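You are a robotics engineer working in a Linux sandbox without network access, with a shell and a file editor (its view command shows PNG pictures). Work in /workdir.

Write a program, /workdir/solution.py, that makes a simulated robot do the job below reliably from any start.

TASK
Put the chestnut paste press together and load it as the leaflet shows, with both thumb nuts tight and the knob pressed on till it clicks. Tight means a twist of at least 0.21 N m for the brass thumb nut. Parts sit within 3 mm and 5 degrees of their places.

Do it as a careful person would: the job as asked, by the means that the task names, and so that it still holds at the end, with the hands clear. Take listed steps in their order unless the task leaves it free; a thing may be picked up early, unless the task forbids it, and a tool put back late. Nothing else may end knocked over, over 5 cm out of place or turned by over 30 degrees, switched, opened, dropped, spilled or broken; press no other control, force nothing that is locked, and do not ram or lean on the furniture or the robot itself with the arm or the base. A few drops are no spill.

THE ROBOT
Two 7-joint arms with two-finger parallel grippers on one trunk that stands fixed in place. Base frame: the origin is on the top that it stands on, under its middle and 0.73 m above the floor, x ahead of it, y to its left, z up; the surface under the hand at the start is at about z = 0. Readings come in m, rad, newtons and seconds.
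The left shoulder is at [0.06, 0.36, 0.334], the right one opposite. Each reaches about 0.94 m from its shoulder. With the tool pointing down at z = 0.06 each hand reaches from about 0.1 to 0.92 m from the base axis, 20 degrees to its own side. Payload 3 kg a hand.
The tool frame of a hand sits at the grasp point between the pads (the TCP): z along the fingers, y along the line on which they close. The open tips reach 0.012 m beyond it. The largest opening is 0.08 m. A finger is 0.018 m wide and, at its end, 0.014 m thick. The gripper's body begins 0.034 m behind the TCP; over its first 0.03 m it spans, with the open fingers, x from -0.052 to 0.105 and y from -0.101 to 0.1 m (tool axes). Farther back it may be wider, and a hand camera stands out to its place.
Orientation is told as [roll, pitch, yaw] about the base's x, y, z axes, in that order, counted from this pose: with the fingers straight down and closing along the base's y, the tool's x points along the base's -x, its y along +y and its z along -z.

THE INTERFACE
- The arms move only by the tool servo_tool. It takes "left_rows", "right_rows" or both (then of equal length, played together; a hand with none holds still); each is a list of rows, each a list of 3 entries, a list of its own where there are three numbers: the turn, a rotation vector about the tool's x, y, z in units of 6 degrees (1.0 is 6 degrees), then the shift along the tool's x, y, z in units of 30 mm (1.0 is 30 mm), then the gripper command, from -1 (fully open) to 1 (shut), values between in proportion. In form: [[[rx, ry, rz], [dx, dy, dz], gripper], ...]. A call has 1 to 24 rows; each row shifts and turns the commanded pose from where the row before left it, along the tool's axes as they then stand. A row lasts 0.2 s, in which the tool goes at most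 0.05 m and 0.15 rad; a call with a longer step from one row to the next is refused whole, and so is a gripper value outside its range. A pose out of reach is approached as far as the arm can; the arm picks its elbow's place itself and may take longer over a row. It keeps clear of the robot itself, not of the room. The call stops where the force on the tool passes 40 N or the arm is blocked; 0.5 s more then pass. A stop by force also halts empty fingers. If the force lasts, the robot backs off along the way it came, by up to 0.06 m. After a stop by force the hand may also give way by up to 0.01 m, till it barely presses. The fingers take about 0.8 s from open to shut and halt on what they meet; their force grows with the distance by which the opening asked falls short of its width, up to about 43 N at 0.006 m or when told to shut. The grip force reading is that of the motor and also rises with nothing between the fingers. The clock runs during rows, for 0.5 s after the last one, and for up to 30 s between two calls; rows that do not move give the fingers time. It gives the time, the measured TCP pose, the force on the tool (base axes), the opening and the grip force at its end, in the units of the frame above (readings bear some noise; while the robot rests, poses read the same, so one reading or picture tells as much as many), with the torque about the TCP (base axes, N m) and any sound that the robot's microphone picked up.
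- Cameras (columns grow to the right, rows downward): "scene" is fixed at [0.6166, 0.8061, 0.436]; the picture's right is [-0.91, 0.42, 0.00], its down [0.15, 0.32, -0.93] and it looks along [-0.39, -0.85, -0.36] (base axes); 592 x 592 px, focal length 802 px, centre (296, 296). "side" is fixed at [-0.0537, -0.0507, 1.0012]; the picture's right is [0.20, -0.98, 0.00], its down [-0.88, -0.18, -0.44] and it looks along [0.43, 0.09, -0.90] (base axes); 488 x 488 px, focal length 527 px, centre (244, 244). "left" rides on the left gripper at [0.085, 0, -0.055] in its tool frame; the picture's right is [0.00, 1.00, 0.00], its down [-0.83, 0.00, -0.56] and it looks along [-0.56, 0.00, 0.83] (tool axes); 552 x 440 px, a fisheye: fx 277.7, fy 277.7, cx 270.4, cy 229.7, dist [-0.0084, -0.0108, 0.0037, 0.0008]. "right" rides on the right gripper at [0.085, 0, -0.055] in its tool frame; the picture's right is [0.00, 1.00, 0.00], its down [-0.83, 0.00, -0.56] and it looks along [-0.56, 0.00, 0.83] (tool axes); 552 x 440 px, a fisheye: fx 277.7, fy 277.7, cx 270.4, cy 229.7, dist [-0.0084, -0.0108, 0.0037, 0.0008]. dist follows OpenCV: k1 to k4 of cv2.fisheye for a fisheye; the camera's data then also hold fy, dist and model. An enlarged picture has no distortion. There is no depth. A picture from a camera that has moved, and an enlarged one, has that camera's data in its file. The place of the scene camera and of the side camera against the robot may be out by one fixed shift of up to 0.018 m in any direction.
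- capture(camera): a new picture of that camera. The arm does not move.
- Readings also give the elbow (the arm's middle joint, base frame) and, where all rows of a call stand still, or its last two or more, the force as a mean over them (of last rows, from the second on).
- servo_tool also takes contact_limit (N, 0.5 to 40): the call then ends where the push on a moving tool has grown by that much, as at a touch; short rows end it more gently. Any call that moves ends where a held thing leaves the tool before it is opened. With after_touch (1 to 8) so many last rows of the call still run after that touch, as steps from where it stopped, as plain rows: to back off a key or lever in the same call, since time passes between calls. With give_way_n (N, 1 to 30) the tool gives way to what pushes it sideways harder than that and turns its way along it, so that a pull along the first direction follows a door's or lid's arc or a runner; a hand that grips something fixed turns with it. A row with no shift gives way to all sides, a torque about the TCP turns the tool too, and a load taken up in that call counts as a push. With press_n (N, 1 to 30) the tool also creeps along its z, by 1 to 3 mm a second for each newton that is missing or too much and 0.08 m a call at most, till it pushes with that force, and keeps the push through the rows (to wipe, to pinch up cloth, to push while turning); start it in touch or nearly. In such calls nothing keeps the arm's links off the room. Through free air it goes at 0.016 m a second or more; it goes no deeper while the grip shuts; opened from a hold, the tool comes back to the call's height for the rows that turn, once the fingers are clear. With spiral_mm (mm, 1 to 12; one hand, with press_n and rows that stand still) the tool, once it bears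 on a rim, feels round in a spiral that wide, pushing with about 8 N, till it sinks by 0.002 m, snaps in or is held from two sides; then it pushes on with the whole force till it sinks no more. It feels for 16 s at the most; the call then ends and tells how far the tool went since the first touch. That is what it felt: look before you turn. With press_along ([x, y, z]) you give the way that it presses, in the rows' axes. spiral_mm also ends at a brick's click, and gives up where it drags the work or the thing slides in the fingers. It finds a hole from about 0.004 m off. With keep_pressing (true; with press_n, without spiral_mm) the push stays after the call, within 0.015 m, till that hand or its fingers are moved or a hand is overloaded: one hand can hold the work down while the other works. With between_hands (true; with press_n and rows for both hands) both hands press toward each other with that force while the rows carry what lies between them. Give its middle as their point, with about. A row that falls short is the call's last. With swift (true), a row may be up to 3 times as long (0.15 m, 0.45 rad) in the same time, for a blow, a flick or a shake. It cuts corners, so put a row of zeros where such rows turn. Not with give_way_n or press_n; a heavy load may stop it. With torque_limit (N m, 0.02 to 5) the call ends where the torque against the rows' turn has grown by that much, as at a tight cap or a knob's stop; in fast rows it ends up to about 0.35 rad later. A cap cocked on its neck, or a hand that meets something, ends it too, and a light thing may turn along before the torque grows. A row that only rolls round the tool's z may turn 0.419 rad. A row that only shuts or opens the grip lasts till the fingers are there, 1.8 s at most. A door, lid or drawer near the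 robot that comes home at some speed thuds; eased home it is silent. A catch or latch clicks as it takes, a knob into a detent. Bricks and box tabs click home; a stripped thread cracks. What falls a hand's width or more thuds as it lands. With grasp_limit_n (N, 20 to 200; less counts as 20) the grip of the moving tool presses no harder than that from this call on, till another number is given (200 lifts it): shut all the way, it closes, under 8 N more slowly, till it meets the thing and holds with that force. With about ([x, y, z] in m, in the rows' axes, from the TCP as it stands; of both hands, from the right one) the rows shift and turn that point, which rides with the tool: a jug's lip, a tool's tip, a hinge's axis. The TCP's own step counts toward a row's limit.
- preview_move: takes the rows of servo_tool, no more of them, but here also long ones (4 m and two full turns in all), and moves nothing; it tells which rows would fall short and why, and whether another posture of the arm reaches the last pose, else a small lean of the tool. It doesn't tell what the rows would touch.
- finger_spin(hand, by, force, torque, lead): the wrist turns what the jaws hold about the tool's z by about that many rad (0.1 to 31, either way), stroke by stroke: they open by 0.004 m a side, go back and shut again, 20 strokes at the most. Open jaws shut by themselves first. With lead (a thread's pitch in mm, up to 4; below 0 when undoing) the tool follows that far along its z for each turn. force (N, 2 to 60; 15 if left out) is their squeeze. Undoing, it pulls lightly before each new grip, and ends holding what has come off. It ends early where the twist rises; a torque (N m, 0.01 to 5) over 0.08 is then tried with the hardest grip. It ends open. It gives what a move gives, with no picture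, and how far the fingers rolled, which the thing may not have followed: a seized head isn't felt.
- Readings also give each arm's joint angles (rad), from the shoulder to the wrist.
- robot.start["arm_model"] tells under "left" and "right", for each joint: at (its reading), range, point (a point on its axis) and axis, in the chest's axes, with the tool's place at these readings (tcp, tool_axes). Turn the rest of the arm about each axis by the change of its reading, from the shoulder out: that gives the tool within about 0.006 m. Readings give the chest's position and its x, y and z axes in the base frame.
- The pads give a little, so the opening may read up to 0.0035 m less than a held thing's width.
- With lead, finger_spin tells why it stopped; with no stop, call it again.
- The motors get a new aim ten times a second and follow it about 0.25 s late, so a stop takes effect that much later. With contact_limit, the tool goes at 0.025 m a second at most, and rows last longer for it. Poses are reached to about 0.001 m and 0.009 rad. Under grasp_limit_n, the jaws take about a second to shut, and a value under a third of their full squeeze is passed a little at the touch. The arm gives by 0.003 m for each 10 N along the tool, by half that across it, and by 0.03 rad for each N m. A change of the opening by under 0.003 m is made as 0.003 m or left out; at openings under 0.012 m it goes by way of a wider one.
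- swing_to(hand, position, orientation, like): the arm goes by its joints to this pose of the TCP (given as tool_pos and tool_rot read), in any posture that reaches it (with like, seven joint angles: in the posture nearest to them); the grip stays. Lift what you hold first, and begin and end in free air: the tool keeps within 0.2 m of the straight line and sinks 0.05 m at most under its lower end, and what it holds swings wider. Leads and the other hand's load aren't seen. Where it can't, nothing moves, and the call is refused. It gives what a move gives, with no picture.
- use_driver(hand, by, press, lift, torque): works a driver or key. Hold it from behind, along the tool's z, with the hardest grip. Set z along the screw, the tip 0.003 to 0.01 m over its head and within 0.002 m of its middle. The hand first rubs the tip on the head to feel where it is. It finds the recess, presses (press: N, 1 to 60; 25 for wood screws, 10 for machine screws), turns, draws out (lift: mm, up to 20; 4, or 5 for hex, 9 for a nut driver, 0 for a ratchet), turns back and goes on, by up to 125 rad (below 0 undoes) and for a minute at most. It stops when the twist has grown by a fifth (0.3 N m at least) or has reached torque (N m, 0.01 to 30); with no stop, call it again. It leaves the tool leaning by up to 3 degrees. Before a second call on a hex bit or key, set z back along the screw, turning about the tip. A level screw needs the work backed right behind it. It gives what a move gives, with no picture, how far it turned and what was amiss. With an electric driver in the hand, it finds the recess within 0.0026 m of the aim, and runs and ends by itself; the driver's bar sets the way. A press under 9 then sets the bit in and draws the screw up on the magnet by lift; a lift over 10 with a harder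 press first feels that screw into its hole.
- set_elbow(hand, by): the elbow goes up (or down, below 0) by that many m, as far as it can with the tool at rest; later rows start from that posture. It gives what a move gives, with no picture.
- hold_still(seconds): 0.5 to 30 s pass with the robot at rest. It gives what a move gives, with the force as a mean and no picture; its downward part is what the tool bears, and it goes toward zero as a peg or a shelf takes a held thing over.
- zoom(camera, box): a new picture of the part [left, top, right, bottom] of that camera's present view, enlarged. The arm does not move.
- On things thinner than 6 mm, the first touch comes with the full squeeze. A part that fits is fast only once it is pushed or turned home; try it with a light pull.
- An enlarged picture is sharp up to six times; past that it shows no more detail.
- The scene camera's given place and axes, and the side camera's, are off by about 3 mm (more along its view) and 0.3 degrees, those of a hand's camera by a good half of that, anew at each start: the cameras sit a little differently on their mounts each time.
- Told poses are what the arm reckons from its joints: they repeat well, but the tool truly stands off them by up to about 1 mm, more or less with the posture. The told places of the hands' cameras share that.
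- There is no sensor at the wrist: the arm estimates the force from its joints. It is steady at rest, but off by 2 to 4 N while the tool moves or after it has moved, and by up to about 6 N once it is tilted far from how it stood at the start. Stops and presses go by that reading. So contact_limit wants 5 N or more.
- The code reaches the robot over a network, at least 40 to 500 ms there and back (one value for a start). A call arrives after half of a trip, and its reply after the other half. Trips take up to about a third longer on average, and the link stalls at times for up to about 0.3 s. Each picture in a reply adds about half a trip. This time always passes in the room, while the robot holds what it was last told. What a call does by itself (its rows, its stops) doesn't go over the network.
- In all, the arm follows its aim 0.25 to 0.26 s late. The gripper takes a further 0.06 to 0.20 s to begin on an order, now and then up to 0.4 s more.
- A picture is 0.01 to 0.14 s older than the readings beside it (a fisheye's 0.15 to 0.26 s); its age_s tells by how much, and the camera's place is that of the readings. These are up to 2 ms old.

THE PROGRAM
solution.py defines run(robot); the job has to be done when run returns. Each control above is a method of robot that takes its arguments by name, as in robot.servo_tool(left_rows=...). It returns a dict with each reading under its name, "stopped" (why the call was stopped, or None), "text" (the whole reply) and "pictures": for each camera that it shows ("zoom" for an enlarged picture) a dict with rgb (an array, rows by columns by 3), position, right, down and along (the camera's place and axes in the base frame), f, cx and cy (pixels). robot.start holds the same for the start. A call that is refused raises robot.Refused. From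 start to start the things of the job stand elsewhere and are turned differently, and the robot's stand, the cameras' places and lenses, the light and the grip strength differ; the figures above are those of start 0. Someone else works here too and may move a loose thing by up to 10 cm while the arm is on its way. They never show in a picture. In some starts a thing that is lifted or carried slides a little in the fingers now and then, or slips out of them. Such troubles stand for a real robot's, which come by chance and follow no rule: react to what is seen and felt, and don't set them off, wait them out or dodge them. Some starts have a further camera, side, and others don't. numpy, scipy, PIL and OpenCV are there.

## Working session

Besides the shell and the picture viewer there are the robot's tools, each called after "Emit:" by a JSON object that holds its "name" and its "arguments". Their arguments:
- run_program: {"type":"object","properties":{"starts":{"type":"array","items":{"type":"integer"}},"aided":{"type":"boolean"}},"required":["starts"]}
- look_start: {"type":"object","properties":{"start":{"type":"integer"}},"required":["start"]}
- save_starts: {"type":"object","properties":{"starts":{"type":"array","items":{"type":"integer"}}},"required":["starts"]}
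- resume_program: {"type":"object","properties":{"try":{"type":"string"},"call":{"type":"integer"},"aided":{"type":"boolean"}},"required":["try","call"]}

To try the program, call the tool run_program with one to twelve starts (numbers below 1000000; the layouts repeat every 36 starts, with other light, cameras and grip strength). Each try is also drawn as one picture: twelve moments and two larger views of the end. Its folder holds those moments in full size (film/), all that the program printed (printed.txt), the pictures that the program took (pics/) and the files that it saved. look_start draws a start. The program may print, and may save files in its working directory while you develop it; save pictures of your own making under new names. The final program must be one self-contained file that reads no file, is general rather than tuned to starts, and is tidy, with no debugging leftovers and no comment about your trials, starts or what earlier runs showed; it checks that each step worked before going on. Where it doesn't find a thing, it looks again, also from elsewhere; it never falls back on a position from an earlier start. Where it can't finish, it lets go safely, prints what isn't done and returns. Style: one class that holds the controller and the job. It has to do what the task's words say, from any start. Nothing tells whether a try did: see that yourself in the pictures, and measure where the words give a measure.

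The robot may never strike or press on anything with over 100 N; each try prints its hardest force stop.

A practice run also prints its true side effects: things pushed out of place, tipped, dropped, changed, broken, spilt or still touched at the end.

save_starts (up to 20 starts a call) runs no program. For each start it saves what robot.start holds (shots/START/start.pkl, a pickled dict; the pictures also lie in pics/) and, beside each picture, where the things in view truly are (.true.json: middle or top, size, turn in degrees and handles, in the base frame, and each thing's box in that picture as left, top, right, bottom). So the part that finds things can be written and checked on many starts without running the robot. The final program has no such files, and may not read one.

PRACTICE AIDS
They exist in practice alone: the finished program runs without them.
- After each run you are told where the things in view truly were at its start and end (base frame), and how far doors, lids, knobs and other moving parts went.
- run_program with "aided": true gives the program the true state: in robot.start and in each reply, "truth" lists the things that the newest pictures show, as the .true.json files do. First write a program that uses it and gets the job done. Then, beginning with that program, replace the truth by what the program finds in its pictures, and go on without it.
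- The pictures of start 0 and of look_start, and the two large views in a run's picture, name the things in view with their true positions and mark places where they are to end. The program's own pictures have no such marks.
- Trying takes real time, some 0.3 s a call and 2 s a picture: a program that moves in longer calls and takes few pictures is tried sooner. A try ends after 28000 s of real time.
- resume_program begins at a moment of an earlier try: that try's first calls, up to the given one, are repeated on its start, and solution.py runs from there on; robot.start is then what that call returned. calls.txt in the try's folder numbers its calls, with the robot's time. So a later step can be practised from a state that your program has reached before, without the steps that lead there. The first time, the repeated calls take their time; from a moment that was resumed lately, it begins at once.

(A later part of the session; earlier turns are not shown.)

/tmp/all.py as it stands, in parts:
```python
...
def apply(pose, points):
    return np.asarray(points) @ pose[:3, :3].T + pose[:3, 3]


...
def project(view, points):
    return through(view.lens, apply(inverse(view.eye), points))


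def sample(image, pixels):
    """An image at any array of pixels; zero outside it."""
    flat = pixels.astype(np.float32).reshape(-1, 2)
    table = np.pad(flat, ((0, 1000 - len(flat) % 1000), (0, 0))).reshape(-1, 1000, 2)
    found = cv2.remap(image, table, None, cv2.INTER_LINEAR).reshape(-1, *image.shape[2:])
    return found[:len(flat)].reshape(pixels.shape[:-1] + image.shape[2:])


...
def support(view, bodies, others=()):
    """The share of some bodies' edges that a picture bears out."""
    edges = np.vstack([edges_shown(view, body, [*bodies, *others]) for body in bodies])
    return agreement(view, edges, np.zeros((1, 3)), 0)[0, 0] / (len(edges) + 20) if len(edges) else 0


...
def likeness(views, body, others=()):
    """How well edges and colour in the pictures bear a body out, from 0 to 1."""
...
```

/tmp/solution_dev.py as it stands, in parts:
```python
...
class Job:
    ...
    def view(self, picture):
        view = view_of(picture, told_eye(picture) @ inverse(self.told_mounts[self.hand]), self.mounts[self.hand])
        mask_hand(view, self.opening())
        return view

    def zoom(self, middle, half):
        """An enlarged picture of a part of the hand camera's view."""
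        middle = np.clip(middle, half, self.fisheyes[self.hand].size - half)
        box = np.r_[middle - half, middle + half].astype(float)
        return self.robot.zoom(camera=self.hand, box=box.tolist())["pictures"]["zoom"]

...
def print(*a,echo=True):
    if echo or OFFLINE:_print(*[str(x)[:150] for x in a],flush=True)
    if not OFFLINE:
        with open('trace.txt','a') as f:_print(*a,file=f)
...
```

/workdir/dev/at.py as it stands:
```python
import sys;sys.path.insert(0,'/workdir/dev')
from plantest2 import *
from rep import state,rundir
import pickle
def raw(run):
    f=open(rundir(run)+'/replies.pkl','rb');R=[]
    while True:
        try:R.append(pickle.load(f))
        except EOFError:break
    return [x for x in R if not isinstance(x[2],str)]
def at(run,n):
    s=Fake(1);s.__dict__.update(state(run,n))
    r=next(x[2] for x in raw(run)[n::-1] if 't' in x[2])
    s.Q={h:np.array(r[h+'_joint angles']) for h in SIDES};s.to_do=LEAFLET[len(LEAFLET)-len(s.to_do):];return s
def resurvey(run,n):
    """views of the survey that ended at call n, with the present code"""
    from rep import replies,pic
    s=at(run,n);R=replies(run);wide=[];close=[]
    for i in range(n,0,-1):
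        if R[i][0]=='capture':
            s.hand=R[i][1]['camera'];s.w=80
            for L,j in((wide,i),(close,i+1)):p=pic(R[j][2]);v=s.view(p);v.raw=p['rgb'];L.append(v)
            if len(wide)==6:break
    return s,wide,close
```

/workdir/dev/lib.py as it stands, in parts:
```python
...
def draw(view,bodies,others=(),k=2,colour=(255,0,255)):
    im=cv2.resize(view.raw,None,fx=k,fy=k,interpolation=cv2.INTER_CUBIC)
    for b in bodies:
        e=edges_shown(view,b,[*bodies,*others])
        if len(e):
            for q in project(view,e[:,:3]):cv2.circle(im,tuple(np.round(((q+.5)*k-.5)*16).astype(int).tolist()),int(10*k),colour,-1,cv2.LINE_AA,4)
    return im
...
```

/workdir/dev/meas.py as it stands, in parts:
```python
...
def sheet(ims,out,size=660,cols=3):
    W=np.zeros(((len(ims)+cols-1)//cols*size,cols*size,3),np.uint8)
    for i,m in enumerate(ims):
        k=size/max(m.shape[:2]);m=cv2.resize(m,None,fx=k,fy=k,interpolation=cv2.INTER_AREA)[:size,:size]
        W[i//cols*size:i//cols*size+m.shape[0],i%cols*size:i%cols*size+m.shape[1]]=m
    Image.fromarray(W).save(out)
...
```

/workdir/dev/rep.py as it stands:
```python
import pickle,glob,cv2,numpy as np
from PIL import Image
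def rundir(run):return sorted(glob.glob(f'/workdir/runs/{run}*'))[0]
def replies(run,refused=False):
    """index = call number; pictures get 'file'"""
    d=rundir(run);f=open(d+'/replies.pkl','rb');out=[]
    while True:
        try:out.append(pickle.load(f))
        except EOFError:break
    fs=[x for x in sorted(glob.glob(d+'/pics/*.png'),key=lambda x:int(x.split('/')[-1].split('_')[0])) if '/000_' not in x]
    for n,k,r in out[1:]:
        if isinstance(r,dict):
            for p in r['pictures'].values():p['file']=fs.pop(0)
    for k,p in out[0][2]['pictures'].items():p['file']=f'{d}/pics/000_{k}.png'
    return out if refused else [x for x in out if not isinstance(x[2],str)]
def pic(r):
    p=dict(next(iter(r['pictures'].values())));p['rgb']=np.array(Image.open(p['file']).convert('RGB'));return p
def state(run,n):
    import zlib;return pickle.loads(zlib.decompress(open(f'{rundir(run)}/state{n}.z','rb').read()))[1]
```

```bash
cd /workdir && cat > solution.py <<'EOF'
import numpy as np,time
def run(robot):
    def row(w,**k):
        return robot.servo_tool(right_rows=[[[0,0,0],[0,0,0],1-w/40]],**k)
    def look():
        r=robot.capture(camera='right');print([(t['centre'],t['tilt']) for t in r['truth'] if 'roll' in t['name']],end=' ')
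    for a,b,lim in((38.5,35.3,200),(38.5,35.3,20),(38.1,34.9,200)):
        print('\n',a,b,lim,end=': ')
        for k in range(15):
            row(47+k%5*.5,grasp_limit_n=lim);r0=row(a);r=row(b)
            print(round(r0['right_opening']*1000,1),round(r['right_opening']*1000,1),r['right_gripper_force'],'S' if r['stopped'] else '',end='| ')
            if k==14:
                look()
                for j in range(3):robot.servo_tool(right_rows=[[[0,0,0],[0,0,-z],1-b/40] for z in (.2,1.5,1.5,-1.5,1.5,-1.5,0)]);look()
                robot.servo_tool(right_rows=[[[0,0,0],[0,0,5.1/20],1-b/40]]*20)
    row(48)
EOF
```

```text
(no output)
```

Emit:
{"name": "resume_program", "arguments": {"try": "035_start10", "call": 205, "aided": true}}

```text
start 10: the program ran to its end; ended at 539 s after 160 calls; force stops 0; side effects: none; picture: runs/039_start10/film.png
truly, at the start (base frame, m): press base middle [0.298, 0.2, 0.089], turned -81.0 degrees; catch cup middle [0.414, -0.233, 0.01], turned -99.0 degrees; barrel shelf middle [0.263, 0.389, 0.019], turned -13.0 degrees; perforated die middle [0.171, 0.108, 0.015], turned -124.0 degrees; red seal ring middle [0.26, 0.023, 0.004], turned 96.0 degrees; clear barrel middle [0.154, -0.01, 0.025], turned 28.0 degrees; chestnut paste roll middle [0.489, -0.17, 0.018], turned 172.0 degrees; piston middle [0.41, -0.084, 0.043], turned -118.0 degrees; long sleeve middle [0.416, 0.459, 0.053], turned -75.0 degrees; long sleeve middle [0.43, 0.405, 0.053], turned -75.0 degrees; top bar middle [0.282, 0.473, 0.02], turned -13.0 degrees; guide bush middle [0.08, -0.047, 0.009], turned 150.0 degrees; brass thumb nut middle [0.142, -0.191, 0.007], turned 104.0 degrees; brass thumb nut middle [0.264,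 -0.143, 0.007], turned 37.0 degrees; round knob middle [0.594, -0.059, 0.013], turned -48.0 degrees; press leaflet middle [0.58, 0.223, 0.133], turned -87.0 degrees
truly, at the end (base frame, m): press base middle [0.298, 0.2, 0.089], turned -81.0 degrees; catch cup middle [0.298, 0.199, 0.028], turned -120.0 degrees; barrel shelf middle [0.297, 0.2, 0.066], turned -81.0 degrees; perforated die middle [0.298, 0.2, 0.077], turned 145.0 degrees; red seal ring middle [0.297, 0.2, 0.082], turned 26.0 degrees; clear barrel middle [0.297, 0.2, 0.11], turned -82.0 degrees; chestnut paste roll middle [0.487, -0.17, 0.018], turned -179.0 degrees; piston middle [0.41, -0.084, 0.043], turned -118.0 degrees; long sleeve middle [0.416, 0.459, 0.053], turned -75.0 degrees; long sleeve middle [0.43, 0.405, 0.053], turned -75.0 degrees; top bar middle [0.282, 0.473, 0.02], turned -13.0 degrees; guide bush middle [0.08, -0.047, 0.009], turned 150.0 degrees; brass thumb nut middle [0.142, -0.191, 0.007], turned 104.0 degrees; brass thumb nut middle [0.264, -0.143, 0.007], turned 37.0 degrees; round knob middle [0.594, -0.059, 0.013], turned -48.0 degrees; paste board middle [0.406, 0.015, 0.002], turned -90.0 degrees

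 38.5 35.3 200: 38.4 35.4 0.8 | 38.7 33.6 2.3 | 38.7 33.6 2.1 | 38.7 33.9 1.6 | 38.7 33.9 1.9 | 38.7 35.1 0.9 S| 38.1 35.1 0.9 S| 38.1 35.4 1.1 | 38.4 35.4 0.6 | 38.4 33.6 2.3 | 38.7 33.6 2.0 | 38.7 33.9 1.7 | 38.7 33.9 2.4 | 38.7 35.1 1.3 S| 38.1 35.1 0.6 S| [([0.488, -0.17, 0.018], 0)] [([0.488, -0.17, 0.069], 0)] [([0.487, -0.17, 0.12], 0)] [([0.488, -0.17, 0.171], 0)] 
 38.5 35.3 20: 38.1 35.4 1.1 | 38.4 35.4 0.7 | 38.4 35.4 0.0 | 38.4 35.4 0.0 | 39.3 35.4 0.0 | 38.4 35.4 0.0 | 38.4 35.4 0.2 | 38.4 35.4 0.0 | 38.4 35.4 0.0 | 39.6 35.4 0.1 | 38.4 35.4 0.0 | 38.4 35.4 0.1 | 38.4 35.4 0.0 | 38.7 35.7 0.0 | 38.7 35.7 0.0 | [([0.488, -0.169, 0.018], 0)] [([0.487, -0.17, 0.018], 0)] [([0.487, -0.17, 0.018], 0)] [([0.487, -0.17, 0.018], 0)] 
 38.1 34.9 200: 37.8 34.8 0.5 | 37.8 35.1 0.7 | 38.1 35.1 0.3 | 38.1 35.1 0.3 | 38.1 35.1 0.0 | 38.1 35.1 0.5 | 38.1 35.1 0.1 | 38.1 35.1 0.0 | 38.1 35.1 0.1 | 38.1 35.1 0.1 | 38.1 35.1 0.0 | 38.1 35.1 0.1 | 38.1 35.1 0.1 | 38.1 35.1 0.0 | 38.1 35.4 0.2 | [([0.488, -0.17, 0.018], 0)] [([0.487, -0.17, 0.018], 0)] [([0.487, -0.17, 0.018], 0)] [([0.487, -0.17, 0.018], 0)]
```

```bash
cd /workdir && cat >> dev/at.py <<'EOF'
def shot(run,n,s=None):
    """view of call n"""
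    from rep import replies,pic
    R=replies(run)
    if s is None:s=at(run,max(k for k in (int(f.split('state')[-1][:-2]) for f in glob.glob(rundir(run)+'/state*.z')) if k<=n))
    s.hand=R[n][1]['camera'];s.w=1000*next(x[2][s.hand+'_opening'] for x in R[n::-1] if s.hand+'_opening' in x[2]);p=pic(R[n][2]);v=s.view(p);v.raw=p['rgb'];return s,v
EOF
dev/py <<'EOF'
from plantest3 import *
ims=[]
s0=at('035_start10',410);b=[p for p in s0.loose if p.kind=='bush']
for n in (415,450,453,489,492,444):
    s,v=shot('035_start10',n,s0);ims.append(draw(v,b,k=1));print(n,v.eye[:3,3],likeness([v],b[0]),support(v,b),sample(v.tints,project(v,apply(b[0].pose,LOOKS['bush'].probe))).mean(0))
sheet(ims,420,3)
for run in ('031_start1','034_start3','034_start6','030_start2','035_start11','035_start10'):
    print(run,[max(r.get(h+'_gripper_force',0) for n,k,r in raw(run)) for h in SIDES])
EOF
```

```text
415 [ 143.61 -125.14  286.4 ] 0.06416181383486143 0.06053438627449907 [ 0.   -0.02  0.03]
450 [178.75 -85.37 289.99] 0.12356030470995795 0.12093606161832555 [ 0.19 -0.07  0.09]
453 [179.74 -84.37  70.44] 0.03458562020352227 0.03315137570855172 [ 0.42 -0.07  0.06]
489 [ 146.99 -124.55  290.38] 0.045488350811226576 0.04419837760105209 [ 0.16 -0.07  0.09]
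492 [ 147.68 -120.05   58.85] 0.030461469640730314 0.02968260965639765 [ 0.07 -0.06  0.06]
444 [ 220.   -138.73  449.07] 0.5408128819507523 0.5203840573596059 [ 0.2  -0.06  0.09]
031_start1 [35.7, 35.7]
034_start3 [29.7, 29.7]
034_start6 [38.5, 38.5]
030_start2 [31.9, 31.8]
035_start11 [26.7, 26.6]
035_start10 [40.7, 40.5]
```

View /workdir/pics/a.png

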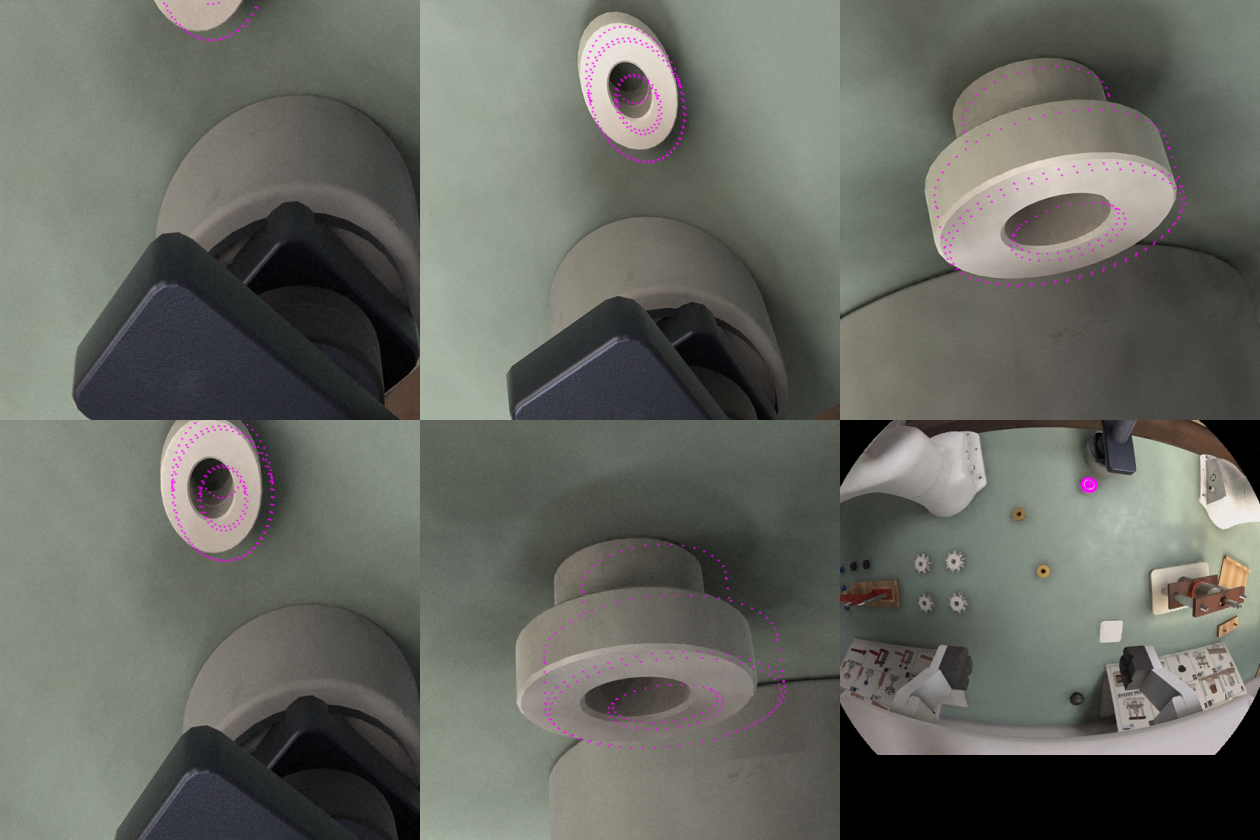

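```bash
cd /workdir && for r in 035_start11 034_start3 031_start1; do echo $r; grep -E "roll<" runs/$r/trace.txt | sed -E 's/.*tq ([-0-9.e]+) *(STOP)?.*/\1\2/' | tr '\n' ' '; echo; done; cat runs/03[1-5]*/trace.txt | grep " PART " | sed -E 's/.*PART ([a-z]+) .*like ([-0-9.]+).*/\1 \2/' | sort | awk '{a[$1]=a[$1]" "$2} END{for(k in a)print k,substr(a[k],1,90)}'; grep "PART barrel" runs/03[1-5]*/trace.txt | sed -E 's/ +/ /g' | cut -c6-140
```

```text
035_start11
0.13 -0.04 0.01 0.04 -0.02 -0.06 0.21 0.04 0.15 0.08 0.11 0.02 0.0 0.22 0.02 -0.05 0.12 0.01 0.4 0.23 0.35 0.26 0.24 -0.03 -0.16STOP 0.12 0.12STOP 
034_start3
-0.15 0.01 -0.14 0.12 -0.02 -0.05 -0.01 -0.02 0.03 0.04 -0.21 0.06 -0.03 -0.09 0.04 -0.04 -0.06 -0.06 0.03 -0.09 -0.01 -0.03 0.03STOP 0.04 0.09STOP -0.03 0.06 -0.01 -0.09 0.07 -0.07 0.04 0.04 0.01 0.02 0.0 0.04 -0.2 0.02 0.02 -0.1 -0.16 -0.21 0.03 0.01 -0.08 0.0 -0.09STOP 0.01 -0.09STOP 
031_start1
0.08 0.14 0.05 0.17 0.1 0.06 0.05 0.11 -0.03 0.07 0.16 0.08 0.04 0.02 0.11 0.05 0.07 -0.01 0.38 0.07 0.29 0.08 0.13STOP 0.06 0.31STOP 0.19 0.1 0.1 0.11 0.19 0.15 0.12 0.11 0.13 -0.05 0.1 0.1 0.16 0.05 0.09 0.0 0.18 -0.02 0.48 0.0 0.47 0.1 0.08STOP -0.04 -0.12STOP 
paste  0.24 0.30 0.33 0.40 0.42 0.43 0.46 0.48 0.51 0.53 0.55 0.62 0.66 0.72 0.74 0.76 0.77 0.78
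barrel  0.00 0.27 0.31 0.32 0.35 0.40 0.41 0.48 0.48 0.50 0.51 0.52 0.52 0.66
shelf  0.59 0.64 0.67 0.70 0.77 0.77 0.78 0.78 0.78 0.78 0.80 0.80 0.82 0.83 0.84 0.84 0.84 0.85
nut  0.19 0.21 0.25 0.27 0.27 0.56 0.60 0.70 0.73 0.79
die  0.28 0.28 0.29 0.31 0.32 0.60 0.72 0.73 0.73 0.78 0.87 0.87
piston  0.46 0.47 0.50 0.51 0.61 0.66 0.67 0.69 0.70 0.79
ring  0.32 0.48 0.52 0.78 0.85 0.87 0.87 0.89 0.92 0.93
bush  0.00 0.03 0.09 0.37 0.39 0.48 0.49 0.80 0.86 0.90 0.92
knob  0.29 0.58 0.72 0.76
cup  0.21 0.27 0.32 0.45 0.47 0.50 0.51 0.56 0.56 0.62 0.66 0.76
sleeve  0.41 0.50 0.52 0.56 0.67 0.68 0.68 0.70 0.73 0.74 0.74 0.76 0.76 0.77 0.78 0.79 0.79 0.81
bar  0.68 0.69 0.79 0.79 0.80 0.80 0.85 0.85
031_start1/trace.txt:#325 644s PART barrel moved [ 1.2 0.2 -1. ] like 0.66 ERR barrel [-0.2 1.1 0. ] lean 0.2/0
031_start1/trace.txt:#328 648s PART barrel moved [ 0.1 -0.4 0. ] like 0.41 ERR barrel [-0.3 0.7 -0. ] lean 0.1/0
034_start3/trace.txt:#206 349s PART barrel moved [ 1.2 -0.6 0. ] like 0.51 ERR barrel [0.3 0.5 0. ] lean 0.1/0
034_start3/trace.txt:#209 354s PART barrel moved [-1.2 0.1 0. ] like 0.27 ERR barrel [-0.8 0.1 0. ] lean 0.2/0
034_start6/trace.txt:#207 344s PART barrel moved [-0.9 1.3 0. ] like 0.48 ERR barrel [-0.7 -0.2 -0. ] lean 0.2/0
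034_start6/trace.txt:#210 348s PART barrel moved [0. 0. 0.] like 0.00 ERR barrel [ 68. -45.9 -0. ] lean 0.2/0
034_start6/trace.txt:#251 422s PART barrel moved [-0.2 1.3 0. ] like 0.52 ERR barrel [-0.7 -1. -0. ] lean 0.1/0
034_start6/trace.txt:#254 427s PART barrel moved [-0.5 0. 0. ] like 0.40 ERR barrel [-0.9 -0.6 -0. ] lean 0.3/0
035_start10/trace.txt:#169 276s PART barrel moved [0.1 2.2 0. ] like 0.48 ERR barrel [ 0.8 0.4 -0. ] lean 0.1/0
035_start10/trace.txt:#172 280s PART barrel moved [-2.3 0.7 0. ] like 0.32 ERR barrel [-1.4 0.1 -0. ] lean 0.3/0
035_start11/trace.txt:#438 892s PART barrel moved [ 0.9 -1.1 0. ] like 0.52 ERR barrel [-0.9 0.2 -0. ] lean 0.1/0
035_start11/trace.txt:#441 896s PART barrel moved [-0.7 -0.8 0. ] like 0.35 ERR barrel [-1.8 -0.1 0. ] lean 0.3/0
035_start11/trace.txt:#468 948s PART barrel moved [0.4 0.6 1.1] like 0.50 ERR barrel [ 1.8 0.5 -0. ] lean 0.1/0
035_start11/trace.txt:#471 952s PART barrel moved [ 0.6 -1.4 0. ] like 0.31 ERR barrel [ 0.3 0.3 -0. ] lean 0.1/0
```

```bash
cd /workdir; dev/py <<'EOF'
from plantest3 import *
for run in ('031_start1','034_start3','035_start11'):
    R=raw(run);last=None;print(run)
    for i,(n,k,r) in enumerate(R):
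        T=r.get('truth') or []
        x=[(t['centre'][2],t['yaw'],t['foot_top_z']) for t in T if 'nut' in t['name'] and t['centre'][2]>.1]
        if r['pictures'] and x and x!=last:print('  ',i,x,[t['yaw'] for t in T if 'base' in t['name']]);last=x
    L=[]
    for i,(n,k,r) in enumerate(R):
        if 'torque_limit' in k:
            h='left' if 'left_rows' in k else 'right';L.append(f"{i}:{abs(r[h+'_joint angles'][6]-R[i-1][2][h+'_joint angles'][6]):.2f}/{r[h+'_tool_pos'][2]*1000:.1f}/{r[h+'_contact_force'][2]}")
    print(' '.join(L))
EOF
```

```text
031_start1
   373 [(0.285, 46.0, [0.268, 0.303])] [1.0]
   376 [(0.195, 46.0, [0.177, 0.213])] [1.0]
   388 [(0.109, 46.0, [0.092, 0.127])] [1.0]
   623 [(0.109, 46.0, [0.092, 0.127]), (0.275, -137.0, [0.268, 0.282])] [1.0]
   626 [(0.109, 46.0, [0.092, 0.127]), (0.221, -137.0, [0.214, 0.228])] [1.0]
   697 [(0.109, 46.0, [0.091, 0.126]), (0.169, -156.0, [0.162, 0.176])] [1.0]
   715 [(0.109, 46.0, [0.091, 0.126]), (0.274, -15.0, [0.267, 0.282]), (0.169, -156.0, [0.162, 0.176])] [1.0]
   718 [(0.109, 46.0, [0.091, 0.126]), (0.222, -15.0, [0.215, 0.229]), (0.169, -156.0, [0.162, 0.176])] [1.0]
   790 [(0.109, 46.0, [0.091, 0.126]), (0.169, -28.0, [0.162, 0.176]), (0.169, -156.0, [0.162, 0.176])] [1.0]
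   833 [(0.108, 46.0, [0.091, 0.126]), (0.169, -28.0, [0.162, 0.176]), (0.169, -156.0, [0.162, 0.176])] [1.0]
633:1.89/188.7/0.8 638:3.58/188.5/0.2 643:3.75/187.6/1.0 648:3.75/186.9/3.8 653:3.75/186.3/3.8 658:3.75/184.6/1.5 663:3.75/184.5/3.1 668:3.76/183.5/2.8 673:3.75/182.8/2.2 678:3.75/182.3/0.1 683:3.75/182.2/4.2 688:0.18/182.6/-0.2 693:0.01/182.6/0.9 726:1.96/189.6/-0.4 731:3.81/189.1/3.6 736:3.90/188.3/1.6 741:3.90/187.4/-1.2 746:3.90/186.9/3.7 751:3.93/185.0/3.6 756:3.91/184.6/1.3 761:3.91/183.7/3.7 766:3.89/182.8/0.9 771:3.91/181.8/-0.3 776:3.89/183.0/0.3 781:0.92/182.4/2.2 786:0.13/182.8/0.4
034_start3
   318 [(0.284, -159.0, [0.266, 0.302])] [-90.0]
   321 [(0.196, -159.0, [0.178, 0.213])] [-90.0]
   333 [(0.109, -158.0, [0.092, 0.127])] [-90.0]
   566 [(0.109, -158.0, [0.092, 0.127]), (0.275, -22.0, [0.268, 0.282])] [-90.0]
   569 [(0.109, -158.0, [0.092, 0.127]), (0.221, -22.0, [0.214, 0.228])] [-90.0]
   641 [(0.109, -158.0, [0.091, 0.126]), (0.169, -39.0, [0.162, 0.176])] [-90.0]
   659 [(0.109, -158.0, [0.091, 0.126]), (0.169, -39.0, [0.162, 0.176]), (0.275, 50.0, [0.268, 0.282])] [-90.0]
   662 [(0.109, -158.0, [0.091, 0.126]), (0.169, -39.0, [0.162, 0.176]), (0.221, 50.0, [0.214, 0.228])] [-90.0]
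   734 [(0.109, -159.0, [0.091, 0.126]), (0.169, -39.0, [0.162, 0.176]), (0.169, 32.0, [0.162, 0.176])] [-90.0]
577:2.81/189.3/0.2 582:3.87/188.2/0.9 587:3.98/187.5/0.9 592:3.95/186.1/-0.7 597:3.98/185.7/-1.1 602:3.94/185.0/0.0 607:3.97/184.7/0.0 612:3.94/183.1/0.6 617:3.95/182.4/-3.3 622:3.96/183.0/-1.3 627:3.96/182.9/-1.0 632:0.06/182.6/1.5 637:0.14/182.6/-1.1 670:2.25/189.1/1.2 675:3.84/188.6/2.0 680:3.94/187.7/-0.5 685:3.93/186.9/0.9 690:3.94/185.6/-1.1 695:3.93/184.4/-0.7 700:3.93/183.9/1.7 705:3.94/182.5/-1.3 710:3.92/183.0/-0.3 715:3.93/183.3/-1.7 720:3.93/182.4/0.2 725:0.02/182.3/-2.1 730:0.34/182.7/-1.4
035_start11
   647 [(0.283, 137.0, [0.265, 0.301])] [160.0]
   650 [(0.195, 137.0, [0.177, 0.214])] [160.0]
   662 [(0.109, 138.0, [0.092, 0.127])] [160.0]
   879 [(0.109, 138.0, [0.092, 0.127]), (0.275, -162.0, [0.268, 0.282])] [160.0]
   882 [(0.109, 138.0, [0.092, 0.127]), (0.222, -162.0, [0.215, 0.229])] [160.0]
   959 [(0.109, 138.0, [0.091, 0.127]), (0.169, -174.0, [0.162, 0.176])] [160.0]
890:1.63/189.3/-3.2 895:3.66/188.3/-0.4 900:3.85/187.8/2.1 905:3.85/186.6/-0.3 910:3.86/186.1/-2.5 915:3.85/185.0/-1.7 920:3.86/184.3/-0.8 925:3.87/183.2/3.2 930:3.86/181.9/-3.8 935:3.85/182.6/-1.0 940:3.86/182.8/-0.9 945:3.85/182.1/-0.3 950:0.11/182.8/0.3 955:0.22/182.6/-1.0
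```

```bash
cd /workdir && grep -E "^#63[67] " runs/034_start3/trace.txt | cut -c1-100; cat > solution.py <<'EOF'
import numpy as np,time
def run(robot):
    h='left' if abs(robot.start['left_tool_pos'][2]-.183)<.01 else 'right'
    def roll(a,w,step=.38,**k):
        n=int(abs(a)/step)+1
        return robot.servo_tool(**{h+'_rows':[[[0,0,a/n/np.radians(6)],[0,0,0],1-w/40]]*n},**k)
    def look():
        r=robot.capture(camera=h);print([(t['centre'][2],t['yaw']) for t in r['truth'] if 'thumb' in t['name'] and t['centre'][2]>.1],end=' ')
    q0=robot.start[h+'_joint angles'][6];s=1 if h=='right' else -1
    def back():
        r=roll(0,38);return roll(s*(q0-r[h+'_joint angles'][6]),38)
    look()
    for w,name in((0,'grip'),(38,'open')):
        T=[]
        for k in range(12):
            back();roll(0,w);r=roll(.9,w,.15);T.append(r[h+'_wrist_torque'][2])
            if k in(0,11) and not w:look()
        print(name,np.mean(T).round(3),np.std(T).round(3))
    for w in(38,0):
      for step in(.38,.1):
        L=[]
        for k in range(6):
            b=back();roll(0,w);r=roll(1.5,w,step,torque_limit=.25);L.append(round(s*(r[h+'_joint angles'][6]-b[h+'_joint angles'][6]),2))
        print(w,step,L)
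    back()
EOF
```

```text
#636 1078s   . r grip<screw_down [306.3 223.1 182.6]  w=26.4 F [-1.8 -0.3  0.1]   
#637 1079s   . r roll<screw_down [306.3 223.1 182.6]  w=27.0 F [-2.5 -3.5 -1.1] tq 0.09 STOP  the to
```

Emit:
{"name": "resume_program", "arguments": {"try": "034_start3", "call": 637, "aided": true}}

```text
start 3: the program ran to its end; ended at 1344 s after 197 calls; force stops 0; side effects: none; picture: runs/040_start3/film.png
truly, at the start (base frame, m): press base middle [0.307, 0.286, 0.089], turned -90.0 degrees; catch cup middle [0.44, 0.239, 0.01], turned 69.0 degrees; barrel shelf middle [0.234, 0.473, 0.019], turned 24.0 degrees; perforated die middle [0.211, -0.037, 0.015], turned 131.0 degrees; red seal ring middle [0.168, 0.179, 0.004], turned 25.0 degrees; clear barrel middle [0.164, 0.068, 0.025], turned -136.0 degrees; chestnut paste roll middle [0.173, 0.258, 0.018], turned 111.0 degrees; piston middle [0.513, -0.081, 0.043], turned -125.0 degrees; long sleeve middle [0.364, 0.498, 0.053], turned -76.0 degrees; long sleeve middle [0.377, 0.444, 0.053], turned -76.0 degrees; top bar middle [0.199, 0.552, 0.02], turned 24.0 degrees; guide bush middle [0.175, -0.141, 0.009], turned -163.0 degrees; brass thumb nut middle [0.41, 0.027, 0.007], turned -92.0 degrees; brass thumb nut middle [0.351, 0.122, 0.007], turned 90.0 degrees; round knob middle [0.246, 0.108, 0.013], turned 63.0 degrees; paste board middle [0.406, 0.115, 0.002], turned -90.0 degrees
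truly, at the end (base frame, m): press base middle [0.307, 0.285, 0.089], turned -90.0 degrees; catch cup middle [0.306, 0.284, 0.028], turned 108.0 degrees; barrel shelf middle [0.306, 0.285, 0.066], turned -90.0 degrees; perforated die middle [0.307, 0.285, 0.077], turned 141.0 degrees; red seal ring middle [0.307, 0.285, 0.082], turned -86.0 degrees; clear barrel middle [0.307, 0.285, 0.11], turned 163.0 degrees; chestnut paste roll middle [0.306, 0.285, 0.109], turned -158.0 degrees; piston middle [0.306, 0.285, 0.169], turned -15.0 degrees; long sleeve middle [0.307, 0.223, 0.111], turned -177.0 degrees; long sleeve middle [0.307, 0.347, 0.111], turned -66.0 degrees; top bar middle [0.307, 0.285, 0.157], turned -90.0 degrees; guide bush middle [0.307, 0.286, 0.161], turned -114.0 degrees; brass thumb nut middle [0.307, 0.223, 0.169], turned -44.0 degrees; brass thumb nut middle [0.351, 0.122, 0.007], turned 90.0 degrees; round knob middle [0.246, 0.108, 0.013], turned 63.0 degrees; paste board middle [0.406, 0.115, 0.002], turned -90.0 degrees
[(0.169, -39.0)] [(0.169, -39.0)] [(0.169, -44.0)] grip 0.232 0.067
open -0.013 0.084
38 0.38 [0.97, 1.42, 1.35, 1.41, 1.42, 1.42]
38 0.1 [1.42, 1.42, 1.42, 1.42, 1.42, 1.42]
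0 0.38 [0.37, 0.03, 0.53, 0.05, 0.06, 0.03]
0 0.1 [0.01, 0.02, 0.01, 0.01, 0.0, 0.0]
```

```bash
cd /workdir && cat > solution.py <<'EOF'
import numpy as np,time
def run(robot):
    h='right'
    def roll(a,w,step=.38,**k):
        n=int(abs(a)/step)+1
        return robot.servo_tool(**{h+'_rows':[[[0,0,a/n/np.radians(6)],[0,0,0],1-w/40]]*n},**k)
    def look():
        r=robot.zoom(camera=h,box=[200,250,340,390]);return int([t['yaw'] for t in r['truth'] if 'thumb' in t['name'] and t['centre'][2]>.1][0])
    q0=robot.start[h+'_joint angles'][6]+.3
    def back():
        r=roll(0,38);return roll(q0-r[h+'_joint angles'][6],38)
    def undo():
        back();roll(0,0);y=look();roll(np.radians(y+10),0,.1);back()
    D={}
    for c in range(4):
        undo();roll(0,0)
        for k in range(13):
            r=roll(.05,0);D.setdefault(look()//3*3+1,[]).append(r[h+'_wrist_torque'][2])
    print({y:(round(float(np.mean(v)),2),len(v)) for y,v in sorted(D.items())})
    for a,step in((3.9,.38),(.9,.15),(.9,.04),(.4,.2)):
        undo();L=[]
        for k in range(8):
            back();roll(0,0,grasp_limit_n=25);roll(a,0,step);L.append(look())
        print(a,step,L);roll(0,38,grasp_limit_n=200)
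EOF
```

```text
(no output)
```

Emit:
{"name": "resume_program", "arguments": {"try": "034_start3", "call": 637, "aided": true}}

```text
start 3: the program ran to its end; ended at 1444 s after 328 calls; force stops 0; side effects: none; picture: runs/041_start3/film.png
truly, at the start (base frame, m): press base middle [0.307, 0.286, 0.089], turned -90.0 degrees; catch cup middle [0.44, 0.239, 0.01], turned 69.0 degrees; barrel shelf middle [0.234, 0.473, 0.019], turned 24.0 degrees; perforated die middle [0.211, -0.037, 0.015], turned 131.0 degrees; red seal ring middle [0.168, 0.179, 0.004], turned 25.0 degrees; clear barrel middle [0.164, 0.068, 0.025], turned -136.0 degrees; chestnut paste roll middle [0.173, 0.258, 0.018], turned 111.0 degrees; piston middle [0.513, -0.081, 0.043], turned -125.0 degrees; long sleeve middle [0.364, 0.498, 0.053], turned -76.0 degrees; long sleeve middle [0.377, 0.444, 0.053], turned -76.0 degrees; top bar middle [0.199, 0.552, 0.02], turned 24.0 degrees; guide bush middle [0.175, -0.141, 0.009], turned -163.0 degrees; brass thumb nut middle [0.41, 0.027, 0.007], turned -92.0 degrees; brass thumb nut middle [0.351, 0.122, 0.007], turned 90.0 degrees; round knob middle [0.246, 0.108, 0.013], turned 63.0 degrees; paste board middle [0.406, 0.115, 0.002], turned -90.0 degrees
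truly, at the end (base frame, m): press base middle [0.306, 0.285, 0.089], turned -90.0 degrees; catch cup middle [0.306, 0.284, 0.028], turned 108.0 degrees; barrel shelf middle [0.306, 0.285, 0.066], turned -91.0 degrees; perforated die middle [0.307, 0.285, 0.077], turned 141.0 degrees; red seal ring middle [0.307, 0.285, 0.082], turned -86.0 degrees; clear barrel middle [0.307, 0.285, 0.11], turned 163.0 degrees; chestnut paste roll middle [0.306, 0.285, 0.109], turned -159.0 degrees; piston middle [0.306, 0.285, 0.169], turned -15.0 degrees; long sleeve middle [0.306, 0.223, 0.111], turned -178.0 degrees; long sleeve middle [0.307, 0.347, 0.111], turned -66.0 degrees; top bar middle [0.307, 0.285, 0.157], turned -91.0 degrees; guide bush middle [0.306, 0.286, 0.161], turned -114.0 degrees; brass thumb nut middle [0.306, 0.223, 0.169], turned -35.0 degrees; brass thumb nut middle [0.351, 0.122, 0.007], turned 90.0 degrees; round knob middle [0.246, 0.108, 0.013], turned 63.0 degrees; paste board middle [0.406, 0.115, 0.002], turned -90.0 degrees
{-38: (0.29, 1), -35: (0.36, 12), -32: (0.27, 7), -29: (0.22, 6), -26: (0.18, 6), -23: (0.06, 7), -20: (0.01, 10), -17: (0.1, 2), -14: (-0.02, 1)}
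3.9 0.38 [-34, -35, -36, -36, -36, -37, -38, -38]
0.9 0.15 [-32, -34, -34, -34, -35, -35, -35, -36]
0.9 0.04 [-31, -33, -34, -35, -36, -36, -37, -38]
0.4 0.2 [-22, -29, -33, -34, -34, -34, -34, -35]
```

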